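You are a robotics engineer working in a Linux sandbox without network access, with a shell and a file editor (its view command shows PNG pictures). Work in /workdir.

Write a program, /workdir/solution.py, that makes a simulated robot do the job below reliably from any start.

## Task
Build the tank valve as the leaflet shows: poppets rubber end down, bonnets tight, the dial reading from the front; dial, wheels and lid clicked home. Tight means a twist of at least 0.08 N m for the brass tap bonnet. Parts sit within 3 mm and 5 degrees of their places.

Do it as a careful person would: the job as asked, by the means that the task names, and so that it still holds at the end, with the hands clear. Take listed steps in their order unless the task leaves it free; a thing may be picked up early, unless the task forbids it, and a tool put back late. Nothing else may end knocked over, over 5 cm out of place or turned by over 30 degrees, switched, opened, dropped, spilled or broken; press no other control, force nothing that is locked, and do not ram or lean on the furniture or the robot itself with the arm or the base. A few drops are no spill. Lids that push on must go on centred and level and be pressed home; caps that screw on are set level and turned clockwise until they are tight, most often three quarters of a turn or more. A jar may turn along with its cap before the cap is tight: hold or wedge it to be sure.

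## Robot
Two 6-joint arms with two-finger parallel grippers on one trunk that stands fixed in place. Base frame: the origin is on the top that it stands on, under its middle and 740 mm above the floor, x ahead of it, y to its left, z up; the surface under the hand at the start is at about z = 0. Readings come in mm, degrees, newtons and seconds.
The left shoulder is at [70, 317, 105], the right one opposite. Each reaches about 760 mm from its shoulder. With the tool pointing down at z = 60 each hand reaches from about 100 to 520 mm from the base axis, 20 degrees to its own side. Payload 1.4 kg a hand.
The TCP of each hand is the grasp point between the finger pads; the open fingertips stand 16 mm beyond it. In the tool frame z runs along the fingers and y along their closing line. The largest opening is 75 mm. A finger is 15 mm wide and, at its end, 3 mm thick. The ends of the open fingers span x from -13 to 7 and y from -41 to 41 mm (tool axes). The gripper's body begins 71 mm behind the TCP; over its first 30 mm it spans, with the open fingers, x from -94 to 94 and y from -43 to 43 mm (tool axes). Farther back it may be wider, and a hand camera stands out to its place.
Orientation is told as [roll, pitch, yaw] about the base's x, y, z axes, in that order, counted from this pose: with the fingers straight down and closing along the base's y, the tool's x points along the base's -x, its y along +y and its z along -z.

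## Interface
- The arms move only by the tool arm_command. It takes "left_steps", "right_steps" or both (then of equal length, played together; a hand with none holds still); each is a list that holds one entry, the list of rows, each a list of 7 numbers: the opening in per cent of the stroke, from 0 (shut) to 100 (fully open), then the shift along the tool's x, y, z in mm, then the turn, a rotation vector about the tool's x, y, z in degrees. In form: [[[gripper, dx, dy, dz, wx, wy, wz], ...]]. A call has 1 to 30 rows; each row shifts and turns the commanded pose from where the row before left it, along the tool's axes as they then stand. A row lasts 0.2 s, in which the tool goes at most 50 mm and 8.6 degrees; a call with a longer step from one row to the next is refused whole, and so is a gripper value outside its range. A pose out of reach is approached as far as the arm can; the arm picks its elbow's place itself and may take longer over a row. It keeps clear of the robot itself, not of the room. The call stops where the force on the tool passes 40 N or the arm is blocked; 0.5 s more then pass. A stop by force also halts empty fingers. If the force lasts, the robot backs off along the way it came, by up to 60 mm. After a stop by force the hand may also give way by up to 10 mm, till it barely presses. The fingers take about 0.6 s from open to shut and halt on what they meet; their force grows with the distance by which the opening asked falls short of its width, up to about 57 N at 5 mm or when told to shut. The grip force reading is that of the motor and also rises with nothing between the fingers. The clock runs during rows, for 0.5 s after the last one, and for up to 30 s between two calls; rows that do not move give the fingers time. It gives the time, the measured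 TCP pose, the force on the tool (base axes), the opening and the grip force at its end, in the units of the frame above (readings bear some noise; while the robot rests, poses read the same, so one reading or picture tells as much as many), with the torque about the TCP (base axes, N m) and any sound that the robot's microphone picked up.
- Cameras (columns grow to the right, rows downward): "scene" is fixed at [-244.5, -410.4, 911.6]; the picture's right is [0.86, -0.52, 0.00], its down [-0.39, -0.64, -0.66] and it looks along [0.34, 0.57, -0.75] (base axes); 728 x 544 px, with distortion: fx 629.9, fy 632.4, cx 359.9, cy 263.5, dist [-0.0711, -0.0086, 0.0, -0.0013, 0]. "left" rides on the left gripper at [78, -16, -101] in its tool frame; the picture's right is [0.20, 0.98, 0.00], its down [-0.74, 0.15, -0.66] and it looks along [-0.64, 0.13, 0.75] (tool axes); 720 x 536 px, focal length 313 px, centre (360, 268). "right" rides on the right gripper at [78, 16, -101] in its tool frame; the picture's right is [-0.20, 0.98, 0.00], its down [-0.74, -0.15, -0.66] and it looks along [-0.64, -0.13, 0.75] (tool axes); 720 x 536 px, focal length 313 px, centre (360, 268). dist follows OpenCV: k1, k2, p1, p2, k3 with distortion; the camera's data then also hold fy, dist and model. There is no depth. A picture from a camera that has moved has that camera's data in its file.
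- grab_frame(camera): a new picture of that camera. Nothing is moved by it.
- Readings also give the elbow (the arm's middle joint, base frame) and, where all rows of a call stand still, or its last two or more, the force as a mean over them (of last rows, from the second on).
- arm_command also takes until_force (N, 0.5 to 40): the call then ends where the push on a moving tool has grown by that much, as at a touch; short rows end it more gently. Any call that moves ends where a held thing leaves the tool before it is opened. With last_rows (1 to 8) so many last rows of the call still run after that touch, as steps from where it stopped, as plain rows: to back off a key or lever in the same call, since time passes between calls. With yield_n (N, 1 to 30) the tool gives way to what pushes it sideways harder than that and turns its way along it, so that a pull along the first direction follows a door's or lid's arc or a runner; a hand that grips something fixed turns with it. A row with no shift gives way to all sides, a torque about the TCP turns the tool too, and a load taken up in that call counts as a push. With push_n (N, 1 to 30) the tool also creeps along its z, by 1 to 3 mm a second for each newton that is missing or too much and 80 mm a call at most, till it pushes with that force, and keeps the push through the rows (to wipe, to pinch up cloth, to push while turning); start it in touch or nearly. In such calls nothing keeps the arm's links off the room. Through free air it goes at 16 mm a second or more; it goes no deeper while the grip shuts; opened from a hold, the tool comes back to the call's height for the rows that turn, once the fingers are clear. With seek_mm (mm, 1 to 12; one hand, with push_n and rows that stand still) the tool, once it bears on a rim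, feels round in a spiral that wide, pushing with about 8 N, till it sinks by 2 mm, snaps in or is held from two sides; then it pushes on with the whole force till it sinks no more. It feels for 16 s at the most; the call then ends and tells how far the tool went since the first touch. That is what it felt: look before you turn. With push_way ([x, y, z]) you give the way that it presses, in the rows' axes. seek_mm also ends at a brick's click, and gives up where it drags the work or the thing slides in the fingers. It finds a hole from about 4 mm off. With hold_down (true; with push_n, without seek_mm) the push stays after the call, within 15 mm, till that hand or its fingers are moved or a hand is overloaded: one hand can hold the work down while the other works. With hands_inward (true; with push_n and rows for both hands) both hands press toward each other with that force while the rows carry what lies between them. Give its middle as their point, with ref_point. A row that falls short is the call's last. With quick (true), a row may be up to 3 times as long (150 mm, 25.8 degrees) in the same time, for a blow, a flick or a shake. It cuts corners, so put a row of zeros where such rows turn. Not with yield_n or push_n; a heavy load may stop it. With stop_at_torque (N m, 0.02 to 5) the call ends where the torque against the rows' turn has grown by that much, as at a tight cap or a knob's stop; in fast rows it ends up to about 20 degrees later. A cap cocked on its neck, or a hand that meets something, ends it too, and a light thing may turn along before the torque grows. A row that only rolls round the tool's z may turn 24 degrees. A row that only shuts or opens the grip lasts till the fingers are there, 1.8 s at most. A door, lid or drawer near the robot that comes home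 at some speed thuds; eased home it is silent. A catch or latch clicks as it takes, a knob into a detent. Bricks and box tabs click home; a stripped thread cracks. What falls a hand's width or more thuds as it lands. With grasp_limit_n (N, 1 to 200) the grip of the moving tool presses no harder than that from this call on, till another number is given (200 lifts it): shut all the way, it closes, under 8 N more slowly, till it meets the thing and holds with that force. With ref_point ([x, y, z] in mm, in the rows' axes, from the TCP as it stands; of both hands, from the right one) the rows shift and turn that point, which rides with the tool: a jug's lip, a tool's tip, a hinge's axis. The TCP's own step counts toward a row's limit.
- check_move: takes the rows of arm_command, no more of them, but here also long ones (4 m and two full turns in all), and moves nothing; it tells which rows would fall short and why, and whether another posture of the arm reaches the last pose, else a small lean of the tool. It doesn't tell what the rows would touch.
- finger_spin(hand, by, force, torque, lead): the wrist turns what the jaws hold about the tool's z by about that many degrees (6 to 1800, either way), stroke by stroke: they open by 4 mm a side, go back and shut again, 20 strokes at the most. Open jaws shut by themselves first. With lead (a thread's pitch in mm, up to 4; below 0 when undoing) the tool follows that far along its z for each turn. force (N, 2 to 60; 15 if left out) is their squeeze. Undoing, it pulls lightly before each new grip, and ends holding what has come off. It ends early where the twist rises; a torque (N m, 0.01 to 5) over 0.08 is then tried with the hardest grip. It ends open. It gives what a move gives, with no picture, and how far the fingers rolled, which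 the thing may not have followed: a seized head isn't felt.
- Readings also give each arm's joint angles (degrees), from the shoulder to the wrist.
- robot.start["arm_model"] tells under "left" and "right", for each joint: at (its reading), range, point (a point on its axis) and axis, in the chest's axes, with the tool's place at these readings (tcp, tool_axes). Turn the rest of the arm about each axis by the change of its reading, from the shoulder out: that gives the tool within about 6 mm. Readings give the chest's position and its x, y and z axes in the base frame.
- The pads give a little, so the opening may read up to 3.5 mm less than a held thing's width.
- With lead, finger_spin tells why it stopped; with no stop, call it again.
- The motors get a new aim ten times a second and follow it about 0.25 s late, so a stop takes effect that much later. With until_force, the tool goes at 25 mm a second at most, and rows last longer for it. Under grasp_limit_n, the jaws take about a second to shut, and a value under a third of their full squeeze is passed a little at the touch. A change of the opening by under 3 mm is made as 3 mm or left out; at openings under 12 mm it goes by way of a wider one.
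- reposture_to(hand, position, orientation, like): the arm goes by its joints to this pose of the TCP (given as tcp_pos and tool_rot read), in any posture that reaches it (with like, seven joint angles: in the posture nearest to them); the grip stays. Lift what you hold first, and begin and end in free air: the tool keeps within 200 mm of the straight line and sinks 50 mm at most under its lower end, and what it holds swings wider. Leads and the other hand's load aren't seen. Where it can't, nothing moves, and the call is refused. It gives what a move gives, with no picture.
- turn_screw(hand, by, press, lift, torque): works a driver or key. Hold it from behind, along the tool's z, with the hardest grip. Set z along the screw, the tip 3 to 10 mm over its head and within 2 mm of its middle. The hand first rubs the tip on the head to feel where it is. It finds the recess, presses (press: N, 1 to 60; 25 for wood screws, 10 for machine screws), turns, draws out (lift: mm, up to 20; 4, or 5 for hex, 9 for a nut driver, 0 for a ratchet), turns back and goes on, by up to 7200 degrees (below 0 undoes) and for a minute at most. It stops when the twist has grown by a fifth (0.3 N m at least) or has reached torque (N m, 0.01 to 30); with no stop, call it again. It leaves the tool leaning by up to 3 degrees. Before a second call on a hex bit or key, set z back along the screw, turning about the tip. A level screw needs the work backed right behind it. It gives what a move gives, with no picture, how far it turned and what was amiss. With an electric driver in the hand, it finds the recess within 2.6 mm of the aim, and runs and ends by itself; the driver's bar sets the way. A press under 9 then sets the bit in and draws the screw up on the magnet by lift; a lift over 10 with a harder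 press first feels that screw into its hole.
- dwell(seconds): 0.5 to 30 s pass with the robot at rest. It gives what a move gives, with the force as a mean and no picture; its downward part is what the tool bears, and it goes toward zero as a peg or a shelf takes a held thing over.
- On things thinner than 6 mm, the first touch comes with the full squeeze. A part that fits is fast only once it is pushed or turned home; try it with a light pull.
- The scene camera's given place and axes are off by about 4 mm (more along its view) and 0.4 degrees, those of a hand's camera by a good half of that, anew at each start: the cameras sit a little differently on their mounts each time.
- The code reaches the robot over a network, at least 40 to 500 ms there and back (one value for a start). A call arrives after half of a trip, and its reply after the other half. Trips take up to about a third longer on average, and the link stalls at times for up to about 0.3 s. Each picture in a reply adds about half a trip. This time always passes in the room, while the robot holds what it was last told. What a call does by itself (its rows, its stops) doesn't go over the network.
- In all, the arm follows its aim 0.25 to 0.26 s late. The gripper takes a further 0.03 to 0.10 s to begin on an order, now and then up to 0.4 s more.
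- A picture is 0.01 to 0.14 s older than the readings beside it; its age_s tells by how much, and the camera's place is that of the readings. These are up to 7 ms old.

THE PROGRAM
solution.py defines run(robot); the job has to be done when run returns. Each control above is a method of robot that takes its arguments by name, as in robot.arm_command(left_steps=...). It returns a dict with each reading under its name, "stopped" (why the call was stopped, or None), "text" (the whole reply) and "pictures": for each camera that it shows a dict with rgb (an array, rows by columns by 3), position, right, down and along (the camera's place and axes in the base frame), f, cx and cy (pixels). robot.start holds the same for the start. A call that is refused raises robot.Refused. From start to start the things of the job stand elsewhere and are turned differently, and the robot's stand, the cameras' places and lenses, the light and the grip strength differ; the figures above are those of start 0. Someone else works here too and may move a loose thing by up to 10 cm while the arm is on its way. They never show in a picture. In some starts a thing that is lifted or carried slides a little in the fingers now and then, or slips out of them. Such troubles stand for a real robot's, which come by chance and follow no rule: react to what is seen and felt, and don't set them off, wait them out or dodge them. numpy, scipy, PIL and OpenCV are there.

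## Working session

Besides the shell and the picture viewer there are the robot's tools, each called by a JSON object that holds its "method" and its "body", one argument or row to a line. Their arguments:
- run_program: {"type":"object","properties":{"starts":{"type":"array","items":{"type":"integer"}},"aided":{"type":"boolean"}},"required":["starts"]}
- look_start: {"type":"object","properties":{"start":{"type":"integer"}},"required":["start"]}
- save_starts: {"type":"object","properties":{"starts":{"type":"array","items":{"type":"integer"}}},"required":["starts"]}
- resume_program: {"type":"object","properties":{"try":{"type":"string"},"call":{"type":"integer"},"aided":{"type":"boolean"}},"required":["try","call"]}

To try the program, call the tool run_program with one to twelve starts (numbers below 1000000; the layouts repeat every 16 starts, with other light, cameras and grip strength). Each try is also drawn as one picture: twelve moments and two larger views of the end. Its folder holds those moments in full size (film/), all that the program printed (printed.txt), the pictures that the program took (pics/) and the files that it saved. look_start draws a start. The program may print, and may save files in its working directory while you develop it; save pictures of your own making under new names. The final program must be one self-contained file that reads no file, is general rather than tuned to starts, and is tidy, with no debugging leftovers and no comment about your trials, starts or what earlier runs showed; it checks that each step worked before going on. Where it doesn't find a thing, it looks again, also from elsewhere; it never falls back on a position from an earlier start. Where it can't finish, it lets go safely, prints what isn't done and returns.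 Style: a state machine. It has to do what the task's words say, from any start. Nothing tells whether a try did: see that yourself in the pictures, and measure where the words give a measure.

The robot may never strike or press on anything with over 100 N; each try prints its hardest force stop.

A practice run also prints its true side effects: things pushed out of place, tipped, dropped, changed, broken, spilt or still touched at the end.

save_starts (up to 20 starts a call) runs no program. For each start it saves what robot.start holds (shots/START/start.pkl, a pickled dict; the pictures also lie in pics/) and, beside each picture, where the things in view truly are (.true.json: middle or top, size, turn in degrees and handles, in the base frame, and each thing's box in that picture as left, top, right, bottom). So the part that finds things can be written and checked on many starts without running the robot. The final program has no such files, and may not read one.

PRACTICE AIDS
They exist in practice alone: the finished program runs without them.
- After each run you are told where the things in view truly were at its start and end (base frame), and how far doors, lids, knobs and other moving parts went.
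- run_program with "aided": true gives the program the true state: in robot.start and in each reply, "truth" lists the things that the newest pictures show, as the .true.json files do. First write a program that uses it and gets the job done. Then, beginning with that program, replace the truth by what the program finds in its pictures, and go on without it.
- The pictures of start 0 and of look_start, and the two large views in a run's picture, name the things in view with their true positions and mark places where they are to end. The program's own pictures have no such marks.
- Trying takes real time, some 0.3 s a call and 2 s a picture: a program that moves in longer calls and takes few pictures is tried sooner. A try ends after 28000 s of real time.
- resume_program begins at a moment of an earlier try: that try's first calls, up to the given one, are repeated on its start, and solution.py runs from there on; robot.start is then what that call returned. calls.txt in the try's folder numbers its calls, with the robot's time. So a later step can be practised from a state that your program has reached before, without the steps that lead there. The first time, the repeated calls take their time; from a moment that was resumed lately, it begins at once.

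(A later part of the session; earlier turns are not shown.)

```bash
cd /workdir && ls -la src dev bak && wc -l src/*.py && cat dev/build.sh
```

```text
bak:
total 20
drwxr-xr-x  5 agent agent 4096 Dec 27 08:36 .
drwxr-xr-x 11 agent agent 4096 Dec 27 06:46 ..
drwxr-xr-x  2 agent agent 4096 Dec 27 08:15 src_015
drwxr-xr-x  2 agent agent 4096 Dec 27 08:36 src_017
drwxr-xr-x  2 agent agent 4096 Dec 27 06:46 src_0646

dev:
total 5092
drwxr-xr-x  2 agent agent    4096 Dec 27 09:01 .
drwxr-xr-x 11 agent agent    4096 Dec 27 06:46 ..
-rw-r--r--  1 agent agent     895 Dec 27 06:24 aided.py
-rw-r--r--  1 agent agent    1450 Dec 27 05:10 ba0.pkl
-rw-r--r--  1 agent agent    2151 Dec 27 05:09 ba0.py
-rw-r--r--  1 agent agent    1651 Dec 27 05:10 ba1.pkl
-rw-r--r--  1 agent agent    1652 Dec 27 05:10 ba1.py
-rw-r--r--  1 agent agent    2187 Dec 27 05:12 ba2.pkl
-rw-r--r--  1 agent agent    1299 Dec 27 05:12 ba2.py
-rw-r--r--  1 agent agent   41693 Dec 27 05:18 ba3.pkl
-rw-r--r--  1 agent agent    1520 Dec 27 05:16 ba3.py
-rw-r--r--  1 agent agent     618 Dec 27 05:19 ba4.pkl
-rw-r--r--  1 agent agent     755 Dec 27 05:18 ba4.py
-rw-r--r--  1 agent agent    1704 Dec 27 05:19 ba5.py
-rw-r--r--  1 agent agent  656000 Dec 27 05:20 ba6.pkl
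-rw-r--r--  1 agent agent    1242 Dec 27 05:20 ba6.py
-rwxr-xr-x  1 agent agent     397 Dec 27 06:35 brief.sh
-rwxr-xr-x  1 agent agent     158 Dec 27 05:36 build.sh
-rw-r--r--  1 agent agent     558 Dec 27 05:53 c1.py
-rw-r--r--  1 agent agent    1224 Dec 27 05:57 c2.py
-rw-r--r--  1 agent agent     678 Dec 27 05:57 c3.py
-rw-r--r--  1 agent agent     375 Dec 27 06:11 c4.py
-rw-r--r--  1 agent agent    1380 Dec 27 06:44 d0.py
-rw-r--r--  1 agent agent    2559 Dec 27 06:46 d1.py
-rw-r--r--  1 agent agent    1525 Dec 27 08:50 d10.py
-rw-r--r--  1 agent agent     913 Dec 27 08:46 d11.py
-rw-r--r--  1 agent agent    1353 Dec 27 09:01 d12.py
-rw-r--r--  1 agent agent     792 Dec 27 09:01 d13.py
-rw-r--r--  1 agent agent     842 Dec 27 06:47 d2.py
-rw-r--r--  1 agent agent    1025 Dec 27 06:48 d3.py
-rw-r--r--  1 agent agent     724 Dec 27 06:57 d4.py
-rw-r--r--  1 agent agent     570 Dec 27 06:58 d5.py
-rw-r--r--  1 agent agent    1758 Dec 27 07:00 d6.py
-rw-r--r--  1 agent agent    1144 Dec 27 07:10 d7.py
-rw-r--r--  1 agent agent     993 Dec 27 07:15 d8.py
-rw-r--r--  1 agent agent    1777 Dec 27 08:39 d9.py
-rw-r--r--  1 agent agent    1001 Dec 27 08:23 dr.py
-rw-r--r--  1 agent agent    4769 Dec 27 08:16 drop_exp.py
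-rw-r--r--  1 agent agent      51 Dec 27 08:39 e.py
-rw-r--r--  1 agent agent     923 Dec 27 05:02 e1.py
-rw-r--r--  1 agent agent    2138 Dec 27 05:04 e2.py
-rw-r--r--  1 agent agent    1409 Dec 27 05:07 e3.py
-rw-r--r--  1 agent agent    1304 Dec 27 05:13 e4.py
-rw-r--r--  1 agent agent    1632 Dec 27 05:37 e5.py
-rw-r--r--  1 agent agent    2004 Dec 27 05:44 e6.py
-rw-r--r--  1 agent agent     358 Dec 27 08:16 ed.py
-rw-r--r--  1 agent agent    2310 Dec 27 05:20 err1.py
-rw-r--r--  1 agent agent    3469 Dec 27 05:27 err2.py
-rw-r--r--  1 agent agent    2504 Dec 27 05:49 err3.py
-rw-r--r--  1 agent agent     626 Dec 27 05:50 err4.py
-rw-r--r--  1 agent agent     970 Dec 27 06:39 exp1.py
-rw-r--r--  1 agent agent     438 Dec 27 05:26 f1.py
-rw-r--r--  1 agent agent    1463 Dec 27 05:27 f2.py
-rw-r--r--  1 agent agent     481 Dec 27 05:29 f3.pkl
-rw-r--r--  1 agent agent    2268 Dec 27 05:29 f3.py
-rw-r--r--  1 agent agent    1630 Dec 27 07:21 g1.py
-rw-r--r--  1 agent agent  940943 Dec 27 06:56 hyp.pkl
-rw-r--r--  1 agent agent    2695 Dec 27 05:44 job0.py
-rw-r--r--  1 agent agent     349 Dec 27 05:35 k1.py
-rw-r--r--  1 agent agent     868 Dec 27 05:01 kin0.py
-rw-r--r--  1 agent agent     384 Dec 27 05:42 l1.py
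-rw-r--r--  1 agent agent     659 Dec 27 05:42 l2.py
-rw-r--r--  1 agent agent     597 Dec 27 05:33 lag0.py
-rw-r--r--  1 agent agent     380 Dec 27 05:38 lag1.py
-rw-r--r--  1 agent agent     833 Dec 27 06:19 lag2.py
-rw-r--r--  1 agent agent     832 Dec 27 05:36 lay.py
-rw-r--r--  1 agent agent   40258 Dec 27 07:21 layouts.pkl
-rw-r--r--  1 agent agent    4476 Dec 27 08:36 lib.py
-rw-r--r--  1 agent agent     402 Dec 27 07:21 mklay.py
-rwxr-xr-x  1 agent agent     896 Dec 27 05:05 mont.py
-rw-r--r--  1 agent agent    5337 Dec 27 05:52 p1.py
-rw-r--r--  1 agent agent  137774 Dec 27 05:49 p2.pkl
-rw-r--r--  1 agent agent    1979 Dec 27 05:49 p2.py
-rw-r--r--  1 agent agent    1065 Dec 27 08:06 pv.py
-rw-r--r--  1 agent agent     596 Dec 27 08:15 r1.py
-rw-r--r--  1 agent agent     477 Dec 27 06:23 s1.py
-rw-r--r--  1 agent agent     228 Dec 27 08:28 se1.py
-rw-r--r--  1 agent agent    1322 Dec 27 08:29 se2.py
-rw-r--r--  1 agent agent     468 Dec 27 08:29 se3.py
-rw-r--r--  1 agent agent    1375 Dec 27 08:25 self_exp.py
-rw-r--r--  1 agent agent    2609 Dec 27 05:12 shapefit.py
-rw-r--r--  1 agent agent    1397 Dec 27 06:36 show.py
-rw-r--r--  1 agent agent     483 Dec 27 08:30 sl1.py
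-rw-r--r--  1 agent agent     705 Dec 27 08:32 sl2.py
-rw-r--r--  1 agent agent     699 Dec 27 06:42 sv.py
-rw-r--r--  1 agent agent    1136 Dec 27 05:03 t1.py
-rw-r--r--  1 agent agent 2988253 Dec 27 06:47 tones.pkl
-rw-r--r--  1 agent agent    6710 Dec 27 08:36 trace.py
-rw-r--r--  1 agent agent     825 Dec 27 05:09 vis0.py
-rw-r--r--  1 agent agent     196 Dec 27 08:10 vs.py
-rw-r--r--  1 agent agent     742 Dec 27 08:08 w1.py
-rw-r--r--  1 agent agent    2224 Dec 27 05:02 x_core.py
-rw-r--r--  1 agent agent    2323 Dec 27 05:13 x_kin.py
-rw-r--r--  1 agent agent    4547 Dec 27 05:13 xl.py
-rw-r--r--  1 agent agent     905 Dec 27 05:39 z1.py
-rw-r--r--  1 agent agent     484 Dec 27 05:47 z2.py
-rw-r--r--  1 agent agent     395 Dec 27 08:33 z3.py
-rw-r--r--  1 agent agent    1613 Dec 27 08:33 z4.py

src:
total 140
drwxr-xr-x  2 agent agent  4096 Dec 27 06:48 .
drwxr-xr-x 11 agent agent  4096 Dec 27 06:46 ..
-rw-r--r--  1 agent agent  3227 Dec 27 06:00 a_geometry.py
-rw-r--r--  1 agent agent  6544 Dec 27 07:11 b_shapes.py
-rw-r--r--  1 agent agent 11946 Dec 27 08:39 c_parts.py
-rw-r--r--  1 agent agent  9866 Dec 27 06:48 d_vision.py
-rw-r--r--  1 agent agent  6532 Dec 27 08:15 e_robot.py
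-rw-r--r--  1 agent agent 10128 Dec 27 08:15 f_arm.py
-rw-r--r--  1 agent agent 12155 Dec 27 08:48 g_bench.py
-rw-r--r--  1 agent agent  8406 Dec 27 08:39 h_find.py
-rw-r--r--  1 agent agent 16418 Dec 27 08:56 h_spot.py
-rw-r--r--  1 agent agent  8809 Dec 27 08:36 i_plan.py
-rw-r--r--  1 agent agent  3087 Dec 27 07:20 j_search.py
-rw-r--r--  1 agent agent 16057 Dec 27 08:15 k_job.py
   123 src/a_geometry.py
   148 src/b_shapes.py
   230 src/c_parts.py
   184 src/d_vision.py
   136 src/e_robot.py
   210 src/f_arm.py
   224 src/g_bench.py
   153 src/h_find.py
   270 src/h_spot.py
   159 src/i_plan.py
    52 src/j_search.py
   339 src/k_job.py
  2228 total
#!/bin/bash
# build.sh [extra dev files]  -> solution.py
cd /workdir; cat src/*.py "$@" > solution.py; python3 -m py_compile solution.py && wc -l solution.py
```

```bash
cd /workdir && cat src/a_geometry.py src/b_shapes.py src/c_parts.py
```

```text
import enum
import functools
import itertools
import math
from dataclasses import dataclass, field

import cv2
import numpy as np
from scipy.optimize import least_squares
from scipy.spatial import ConvexHull
from scipy.spatial.transform import Rotation

# --------------------------------------------------------------------------------------
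# Frames. Lengths are in mm and angles in degrees; a pose is a 4 x 4 matrix.
# --------------------------------------------------------------------------------------

UP = np.array([0.0, 0.0, 1.0])
DOWNWARD = np.diag([-1.0, 1.0, -1.0])       # the tool's axes with the fingers straight down
FINGERTIP = 16.0                            # how far the fingers reach beyond the TCP


def turn(vector):
    """The rotation matrix of a rotation vector."""
    return cv2.Rodrigues(np.radians(np.asarray(vector, float)))[0]


def turn_vector(matrix):
    return Rotation.from_matrix(matrix[:3, :3]).as_rotvec(degrees=True)


def rot_x(angle):
    c, s = math.cos(math.radians(angle)), math.sin(math.radians(angle))
    return np.array([[1, 0, 0], [0, c, -s], [0, s, c]])


def rot_y(angle):
    c, s = math.cos(math.radians(angle)), math.sin(math.radians(angle))
    return np.array([[c, 0, s], [0, 1, 0], [-s, 0, c]])


def rot_z(angle):
    c, s = math.cos(math.radians(angle)), math.sin(math.radians(angle))
    return np.array([[c, -s, 0], [s, c, 0], [0, 0, 1]])


def pose(place=(0, 0, 0), rotation=None):
    result = np.eye(4)
    result[:3, 3] = place
    if rotation is not None:
        result[:3, :3] = rotation
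    return result


def flat(x, y, z=0.0, yaw=0.0):
    """An upright pose."""
    return pose((x, y, z), rot_z(yaw))


def inverse(frame):
    return pose(-frame[:3, :3].T @ frame[:3, 3], frame[:3, :3].T)


def carry(frame, points):
    return np.asarray(points, float) @ frame[:3, :3].T + frame[:3, 3]


def from_step(step):
    """The pose of a shift and a rotation vector (six numbers)."""
    return pose(step[:3], turn(step[3:]))


def to_step(frame):
    return np.r_[frame[:3, 3], turn_vector(frame)]


def slack_about(frame, spreads):
    """The covariance of a step, given its six spreads along and about the axes of a frame."""
    rotation = frame[:3, :3]
    lever = np.radians(np.cross(frame[:3, 3], rotation.T).T)
    spread = np.block([[rotation, lever], [np.zeros((3, 3)), rotation]]) * spreads
    return spread @ spread.T


def shifted(frame, shift):
    moved = np.array(frame, float)
    moved[..., :3, 3] += shift
    return moved


def raised(frame, height):
    return shifted(frame, UP * height)


def heading(vector):
    return math.degrees(math.atan2(vector[1], vector[0]))


def yaw_of(frame):
    return heading(frame[:3, 0])


def wrap(angle, period=360.0):
    return (angle + period / 2) % period - period / 2


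def norm(vector):
    return float(np.linalg.norm(vector))


def unit(vectors):
    vectors = np.asarray(vectors, float)
    return vectors / np.maximum(np.linalg.norm(vectors, axis=-1, keepdims=True), 1e-9)


def angle_between(a, b):
    return math.degrees(math.acos(float(np.clip(unit(a) @ unit(b), -1, 1))))


def apart(a, b):
    """The horizontal distance between two poses."""
    return norm(a[:2, 3] - b[:2, 3])


# --------------------------------------------------------------------------------------
# Shapes: convex solids, and the edges of them that a camera sees.
# --------------------------------------------------------------------------------------

def ring(radius, z, x=0.0, y=0.0, corners=32, phase=0.0):
    angles = np.radians(phase) + np.arange(corners) * 2 * np.pi / corners
    return np.c_[x + radius * np.cos(angles), y + radius * np.sin(angles), np.full(corners, z)]


def circle(radius, z, x=0.0, y=0.0):
    return ring(radius, z, x, y, corners=96)


def fluted(radius, z, depth, phase=0.0):
    """The outline of a knob with twelve points."""
    inward = depth * np.abs(np.sin(np.arange(72) * np.pi / 6))
    return ring(1.0, 0.0, corners=72, phase=phase) * (radius - inward)[:, None] + UP * z


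def rectangle(x0, x1, y0, y1, z):
    return np.array([(x0, y0, z), (x1, y0, z), (x1, y1, z), (x0, y1, z)], float)


def square(half, z):
    return rectangle(-half, half, -half, half, z)


def closed(loop):
    return np.vstack([loop, loop[:1]])


class Solid:
    """The convex body between two rings of points; smooth ones are round.

    drawn names the edges that show in pictures. paint is given where it is not the part's main one.
    """

    def __init__(self, low, high, smooth=False, drawn="low high sides", paint=None):
        self.low, self.high, self.smooth, self.drawn, self.paint = low, high, smooth, drawn, paint
        self.corners = np.vstack([low, high])
        self.outward = np.cross(np.roll(low, -1, 0) - np.roll(low, 1, 0), high - low)
        faces = ConvexHull(self.corners).equations
        self.faces = faces[np.unique(faces.round(3) + 0.0, axis=0, return_index=True)[1]]

    def moved(self, frame):
        return Solid(carry(frame, self.low), carry(frame, self.high), self.smooth, self.drawn, self.paint)

    def lines(self):
        """The edges that are the same from every side."""
        found = []
        for name, loop in (("low", self.low), ("high", self.high)):
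            if name in self.drawn:
                found.append(closed(loop))
        if "sides" in self.drawn and not self.smooth:
            found += [np.array(pair) for pair in zip(self.low, self.high)]
        return found

    def contours(self, eye):
        """The two lines along which a round side turns away from the eye."""
        if not self.smooth or "sides" not in self.drawn:
            return []
        facing = np.sum(self.outward * (eye - self.low), axis=1)
        found = []
        for i in np.flatnonzero(facing * np.roll(facing, -1) < 0):
            j = (i + 1) % len(facing)
            share = facing[i] / (facing[i] - facing[j])
            found.append(np.array([loop[i] + share * (loop[j] - loop[i])
                                   for loop in (self.low, self.high)]))
        return found

    def crossing(self, points, eye, grow):
        """At what share of the way from each point to the eye it leaves this solid; 0 if it misses it."""
        sides = self.faces[:, :3] @ eye + self.faces[:, 3] - grow
        faces = (self.faces - (0, 0, 0, grow)) / (np.abs(sides[:, None]) + 1e-9)
        heights = faces[:, :3] @ points.T + faces[:, 3:]
        enter, leave = heights[sides <= 0].max(axis=0, initial=0), -heights[sides > 0].max(axis=0, initial=-1e9)
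        return np.where(enter < leave, leave / (1 + np.abs(leave)), 0)

    def distance(self, points):
        """A lower bound of the points' distances; below zero inside."""
        return (self.faces[:, :3] @ points.T + self.faces[:, 3:]).max(axis=0)


def bar(radius, z0, z1, x=0.0, y=0.0, top=None, **looks):
    corners = 72 if radius > 30 else 40
    return Solid(ring(radius, z0, x, y, corners), ring(top or radius, z1, x, y, corners), True, **looks)


def box(x0, x1, y0, y1, z0, z1, drawn="low high sides", paint=None):
    return Solid(rectangle(x0, x1, y0, y1, z0), rectangle(x0, x1, y0, y1, z1), False, drawn, paint)


def dots_along(lines, gap):
    """Points about a gap apart on the polylines, and the lines' directions there."""
    points, directions = [np.zeros((0, 3))], [np.zeros((0, 3))]
    for line in lines:
        legs = np.diff(line, axis=0)
        ends = np.r_[0, np.cumsum(np.linalg.norm(legs, axis=1))]
        count = max(1, round(ends[-1] / gap))
        at = (np.arange(count) + 0.5) * ends[-1] / count
        leg = np.clip(np.searchsorted(ends, at) - 1, 0, len(legs) - 1)
        directions.append(unit(legs[leg]))
        points.append(line[leg] + directions[-1] * (at - ends[leg])[:, None])
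    return np.vstack(points), np.vstack(directions)


class Shape:
    """Solids, with further lines on their faces (bores, chamfers, rims)."""

    def __init__(self, solids, lines=()):
        self.solids = list(solids)
        self.lines = list(lines) + [line for solid in self.solids for line in solid.lines()]
        self.corners = np.vstack([solid.corners for solid in self.solids])
        self.size = np.ptp(self.corners, axis=0)
        self.middle = self.corners.min(axis=0) + self.size / 2
        self.radius = float(np.linalg.norm(self.corners - self.middle, axis=1).max())

    def hides(self, points, eye, grow=-0.15):
        """Which points have the shape between them and the eye."""
        sights, middle = unit(points - eye), self.middle - eye
        passing = np.linalg.norm(middle - sights * np.maximum(sights @ middle, 0)[:, None], axis=1)
        left = passing < self.radius + 2 * max(grow, 0)
        hidden = np.zeros(len(points), bool)
        for solid in self.solids:
            if solid.paint != "clear" and left.any():
                hidden[left] = solid.crossing(points[left], eye, grow) > 0
                left &= ~hidden
        return hidden

    @functools.lru_cache(maxsize=None)
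    def dots(self, gap):
        return dots_along(self.lines, gap)

    def edges(self, eye, gap):
        """Points on the edges that can be seen from the eye, and the edges' directions."""
        contours = [line for solid in self.solids for line in solid.contours(eye)]
        gap = 1.1 ** round(math.log(gap, 1.1))
        points, directions = map(np.vstack, zip(self.dots(gap), dots_along(contours, gap)))
        seen = ~self.hides(points + 0.3 * unit(eye - points), eye)
        return points[seen], directions[seen]

    def box_distance(self, points):
        return np.linalg.norm(np.maximum(np.abs(points - self.middle) - self.size / 2, 0), axis=1)

    def distance(self, points):
        return np.min([solid.distance(points) for solid in self.solids], axis=0)


# --------------------------------------------------------------------------------------
# The valve and its parts. A part's frame has its origin under its middle as it stands.
# The valve's x points from its front to its back, its y to the left.
# --------------------------------------------------------------------------------------

TANK_TOP, WELL_TOP, TAP_TOP, HOUSING_HEIGHT = 40.0, 73.0, 77.0, 76.0
WELL = (-22.0, 0.0)
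LEFT_TAP, RIGHT_TAP = (14.0, 27.0), (14.0, -27.0)
WALL_MIDDLE = 66.7      # of the housing, from its centre
POPPET_HOLES, POPPET_HOLE_FLOOR = (-20.0, 20.0), 10.0


@dataclass(eq=False)
class Grip:
    spot: np.ndarray    # the tool's axes at the middle of the pinch, in the part's frame
    bite: float         # how far the fingertips reach beyond the spot
    width: float
    cost: float

    @property
    def tool(self):
        return self.spot @ pose((0, 0, self.bite - FINGERTIP))


def pinches(spot, width, yaws=(0, 90, 180, 270), bites=(4.0,), lean=60, cost=0.0, roll=0):
    """Grips at a spot, turned about the part's z and tilted about their closing line."""
    return [Grip(pose(spot, rot_x(roll) @ rot_z(yaw) @ rot_y(tilt) @ DOWNWARD), bite, width,
                 cost + 3 * rank + min(abs(tilt), 60) ** 2 / 400)
            for yaw in yaws for tilt in np.arange(-lean, lean + 1, 7.5) for rank, bite in enumerate(bites)]


def lying(shape, rotation):
    """The pose of a turned shape that touches the bench, with its middle over the origin."""
    x, y, _ = rotation @ shape.middle
    return pose((-x, -y, -(shape.corners @ rotation[2]).min()), rotation)


ON_SIDE, UPSIDE_DOWN = rot_y(90), rot_y(180)


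@dataclass(eq=False)
class Kind:
    name: str
    paint: str
    shape: Shape
    period: float = 360.0       # its outline repeats after this turn about its z; 0 if it is round
    grips: list = field(default_factory=list)
    tumbles: tuple = ()         # how else than upright it can lie on the bench
    squeeze: float = 30.0
    two_ended: bool = False     # whether it is the same upside down

    def __post_init__(self):
        self.rests = [np.eye(4)] + [lying(self.shape, rotation) for rotation in self.tumbles]
        self.end_over_end = pose(UP * 2 * self.shape.middle[2], UPSIDE_DOWN)
        self.turns = np.array([flat(0, 0, 0, yaw) for yaw in np.arange(0, 360, self.period or 15)])
        if self.two_ended:
            self.turns = np.vstack([self.turns, self.turns @ self.end_over_end])


@dataclass(eq=False)
class Thing:
    kind: Kind
    pose: np.ndarray
    seated: bool = False
    doubt: float = 0.0      # how far it may be from that pose

    @property
    def middle(self):
        return carry(self.pose, self.kind.shape.middle)

    @property
    def upright(self):
        return self.pose[2, 2] > 0.85

    @property
    def turns(self):
        """The changes of its frame that make no difference. An upright dial shows which way it faces."""
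        return self.kind.turns[:1] if self.kind is DIAL and self.upright else self.kind.turns


VALVE = Kind("valve", "red", Shape(
    [bar(100.6, 1.7, 19.6, drawn="low high"), bar(100.5, 19.6, 36.75, top=95.9, drawn="high"),
     bar(88, 30, TANK_TOP, drawn=""), box(-50, 50, -50, 50, TANK_TOP, 44.8, drawn="low high"),
     Solid(square(50, 44.8), square(47.5, 48), drawn="high"),
     bar(44, 48, 61), bar(16.9, 61, WELL_TOP, *WELL)]
    + [bar(12.4, 61, TAP_TOP, *tap) for tap in (LEFT_TAP, RIGHT_TAP)]
    + [box(25, 42, y - 6, y + 6, 63, 75, drawn="") for _, y in (LEFT_TAP, RIGHT_TAP)]
    + [bar(4.1, 48, 51.2, x, y, drawn="high") for x in (-39, 39) for y in (-39, 39)]
    + [box(-16, 16, -126, 126, 0, 10, drawn="")],
    [closed(circle(10.1, WELL_TOP, *WELL))]
    + [closed(circle(8.1, TAP_TOP, *tap)) for tap in (LEFT_TAP, RIGHT_TAP)]))

LEAFLET = Kind("leaflet", "white", Shape(
    [Solid(rectangle(-96, 96, -210, 210, 0), rectangle(38, 40, -210, 210, 265), drawn="")],
    [closed(np.array([(-96, -210, 0), (-96, 210, 0), (38, 210, 265), (38, -210, 265)], float))]
    + [np.array([(-96, y, 0), (96, y, 0)], float) for y in (-210, 210)]))

STAND = Kind("robot's stand", "black", Shape(
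    [bar(60, 0, 110), bar(32, 110, 560), bar(120, 560, 760, 20)]
    + [solid for y in (-300, 300) for solid in (box(26, 100, y - 101, y + 101, 0, 6), bar(45, 6, 125, 65, y))]))

BLOCK = Kind("drilled block", "brown", Shape(
    [box(-39.8, 39.8, -25.85, 25.85, 0.2, 21.85)], [closed(circle(7, 21.85, x)) for x in POPPET_HOLES]), 180)

POPPET = Kind("poppet", "steel", Shape(
    [bar(5.85, 0.5, 2, drawn="low", paint="black"), bar(5.9, 2, 26.75, paint="mirror"),
     bar(5.9, 26.75, 27.65, top=5, drawn="high")]),
    0, pinches((0, 0, 22), 12, bites=(4, 1), lean=150) + pinches((0, 0, 25), 12, bites=(4, 1), lean=150, cost=2)
    + pinches((0, 0, 6), 12, bites=(4, 1), lean=180, cost=8), (ON_SIDE, UPSIDE_DOWN), 20)

BONNET = Kind("bonnet", "brass", Shape(
    [bar(7.8, 0.7, 6.65, drawn="low sides"),
     Solid(ring(12.6, 6.65, corners=6, phase=30), ring(12.6, 18.2, corners=6, phase=30)),
     bar(10.1, 18.2, 21, drawn="high"), bar(4.6, 21, 30.6, drawn="low sides", paint="mirror"),
     bar(4.6, 30.6, 31.7, top=3.8, drawn="high", paint="steel")]),
    60, pinches((0, 0, 13.5), 22, range(30, 360, 60)) + pinches((0, 0, 13), 25, (0, 180), (4, 1), 180, 10),
    (ON_SIDE,))

ROTOR = Kind("rotor", "black", Shape([bar(9.95, 0.3, 19.7), bar(2.85, 0.2, 19.8, drawn="low high", paint="gleam")]),
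             0, pinches((0, 0, 15), 20, bites=(4, 1), lean=120), (ON_SIDE,), 20, two_ended=True)

DIAL = Kind("dial", "black", Shape(
    [bar(17.7, 0.1, 13.4, drawn="low sides"), bar(17.7, 13.4, 14.9, top=16.2, drawn="high"),
     bar(16, 14, 14.95, drawn="", paint="white")], [closed(circle(10.2, 0.1))]),
    0, pinches((0, 0, 9), 36, range(0, 360, 15), (4, 1)) + pinches((0, 0, 9), 36, (0, 180), (4, 1), 150)
    + pinches((0, 0, 4), 36, (0, 180), (5, 3), 180, 4), (ON_SIDE, UPSIDE_DOWN))

WHEEL_SHAPE = Shape(
    [bar(15.75, 5.8, 14.3, drawn=""), bar(15.75, 14.3, 15.8, top=14.4, drawn=""), bar(9.2, 0.2, 5.8)],
    [closed(fluted(radius, z, 1.15, 15)) for radius, z in ((17, 5.8), (17, 14.3), (15.6, 15.85))]
    + [closed(circle(5.05, 0.2))])
RED_WHEEL, GREEN_WHEEL = (
    Kind(colour + " wheel", colour, WHEEL_SHAPE, 30, pinches((0, 0, 11), 33, bites=(4, 1), lean=150)
         + pinches((0, 0, 6), 33, (0, 180), (5, 3), 180, 6), (ON_SIDE, UPSIDE_DOWN)) for colour in ("red", "green"))


def housing_shape(outer=68.3, inner=65.3, top=75.3, floor=2.7, hole=50.6, slot=15.65, sill=37.3):
    solids = []
    for frame in (flat(0, 0), flat(0, 0, 0, 180)):
        solids += [solid.moved(frame) for solid in (
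            box(inner, outer, -outer, outer, 0, top, ""), box(-slot, slot, inner, outer, 0, sill, ""),
            box(-outer, -slot, inner, outer, 0, top, ""), box(slot, outer, inner, outer, 0, top, ""),
            box(hole, inner, -inner, inner, 0, floor, ""), box(-inner, inner, hole, inner, 0, floor, ""))]
    lines = [closed(square(*loop)) for loop in ((outer, 0), (inner, floor), (hole, floor), (hole, 0))]
    for half, bottom in ((outer, 0), (inner, floor)):
        rim = [(-half, top), (-slot, top), (-slot, sill), (slot, sill), (slot, top), (half, top)]
        for side in (-half, half):
            lines += [np.array([(x, side, z) for x, z in leg]) for leg in zip(rim, rim[1:])]
            lines += [np.array([(side, -half, top), (side, half, top)])]
            lines += [np.array([(x, side, bottom), (x, side, top)]) for x in (-half, half)]
    return Shape(solids, lines)


HOUSING = Kind("housing", "yellow", housing_shape(), 180, [
    grip for side in (-WALL_MIDDLE, WALL_MIDDLE) for grip in
    pinches((side, 0, 60), 3, (90, 270), (8,))
    + pinches((-38, side, 60), 3, (0, 180), (8,), cost=4) + pinches((38, side, 60), 3, (0, 180), (8,), cost=4)],
    squeeze=57)


def stub_shape(faces=(-16.25, -13, -9.5, -6.2), half=19.9, web=15, top=37.7, end=15.25):
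    """A plate with a groove round it, and a tube that points along x."""
    axis = pose((0, 0, 20), rot_y(90))
    solids = [box(*faces[:2], -half, half, 0, top, ""), box(*faces[1:3], -web, web, 4, top, ""),
              box(*faces[2:], -half, half, 0, top, ""), bar(12.8, faces[3], end, drawn="high sides").moved(axis),
              box(faces[3], 5.8, -3, 3, 0, 7.6)]
    side = [(faces[0], half), (faces[1], half), (faces[1], web), (faces[2], web), (faces[2], half), (faces[3], half)]
    rim = closed(np.array([(x, y, top) for x, y in side] + [(x, -y, top) for x, y in side[::-1]]))
    lines = [rim[i:i + 2] for i in range(len(rim) - 1)]
    lines += [np.array([(x, y, 0), (x, y, top)]) for x in faces for y in (-half, half)]
    lines += [np.array([(x, -half, 0), (x, half, 0)]) for x in faces[::3]]
    return Shape(solids, lines + [carry(axis, closed(circle(9.7, x))) for x in (faces[0], end)])


STUB = Kind("hose stub", "black", stub_shape(), 360,
            pinches((-11.2, 0, 31.5), 40, (0, 180), lean=120) + pinches((-11.2, 0, 19), 40, (0, 180), (5, 2), 180, 6)
            + pinches((-0.5, 0, 30), 31.5, (90, 270), (5,), cost=3) + pinches((4, 0, 20), 26, (0, 180), (5,), 180, 5)
            + pinches((-0.5, 0, 22), 31.5, (90, 270), (4,), 180, 6)
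            + pinches((-11.2, 0, 19), 38, (0, 180), (0, -8), 180, 8, roll=90),
            (ON_SIDE @ rot_z(180), ON_SIDE @ rot_z(71.7), ON_SIDE @ rot_z(-71.7), rot_y(167.3), ON_SIDE))

LID = Kind("lid", "yellow", Shape(
    [box(-68.2, 68.2, -68.2, 68.2, 6, 10.4, "high", "clear"), box(-64, 64, -64, 64, 0, 6, "", "clear"),
     bar(18.1, 9, 26.9, drawn="")]
    + [box(63.3, 68, -68, 68, 9, 10.3, "", "steel").moved(flat(0, 0, 0, yaw)) for yaw in range(0, 360, 90)],
    [closed(line) for line in (square(63.05, 10.4), fluted(19, 9.3, 0.75, 15), fluted(19, 24.85, 0.75, 15),
                               fluted(17, 27, 0.75, 15))]),
    90, pinches((0, 0, 20), 37, range(0, 360, 30), (5, 2)), squeeze=57)

LOOSE_THINGS = {HOUSING: 1, LID: 1, BLOCK: 1, DIAL: 1, RED_WHEEL: 1, GREEN_WHEEL: 1,
                BONNET: 2, STUB: 2, ROTOR: 1, POPPET: 2}


@dataclass(eq=False)
class Step:
    """One part's way into its place. Heights are those of the part's origin over the bench."""
    title: str
    kind: Kind
    place: tuple        # in the valve's frame
    clear: float        # from this height it goes straight down
    mouth: float        # here it meets what it goes into
    release: float      # down to here the fingers lead it
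    home: float
    base: Kind = VALVE  # what it is lined up with
    yaw: float = 0.0
    press: float = 0.0  # the force that clicks it home

    def seat(self, base, height, like=None):
        """A pose straight over the place, given the pose of the base; as far as may be, turned like another."""
        seat = base @ flat(*self.place, height - TANK_TOP * (self.base is HOUSING), self.yaw)
        if like is None or self.kind is DIAL:
            return seat
        yaw = yaw_of(inverse(seat) @ like)
        return seat @ flat(0, 0, 0, yaw - wrap(yaw, self.kind.period) if self.kind.period >= 90 else yaw)


HOUSING_TOP = TANK_TOP + HOUSING_HEIGHT
SIDES = (("left", LEFT_TAP, 1), ("right", RIGHT_TAP, -1))
LEAFLET_STEPS = (
    [Step(name + " poppet", POPPET, tap, 100, TAP_TOP, 62, 62) for name, tap, _ in SIDES]
    + [Step(name + " bonnet", BONNET, tap, 110, 90, TAP_TOP, 72) for name, tap, _ in SIDES]
    + [Step("rotor", ROTOR, WELL, 103, WELL_TOP, 65, 61.7),
       Step("dial", DIAL, WELL, 108, 82, 75.5, 74.3, press=30),
       Step("red wheel", RED_WHEEL, LEFT_TAP, 122, 104, 95, 93, press=30),
       Step("green wheel", GREEN_WHEEL, RIGHT_TAP, 122, 104, 95, 93, press=30),
       Step("housing", HOUSING, (0, 0), 122, 48, TANK_TOP, TANK_TOP)]
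    + [Step(name + " hose stub", STUB, (0, sign * (WALL_MIDDLE + 11.25)), 132, HOUSING_TOP, 82, 78,
            HOUSING, 90 * sign) for name, _, sign in SIDES]
    + [Step("lid", LID, (0, 0), 134, HOUSING_TOP, 111, 109.3, HOUSING, press=30)])
```

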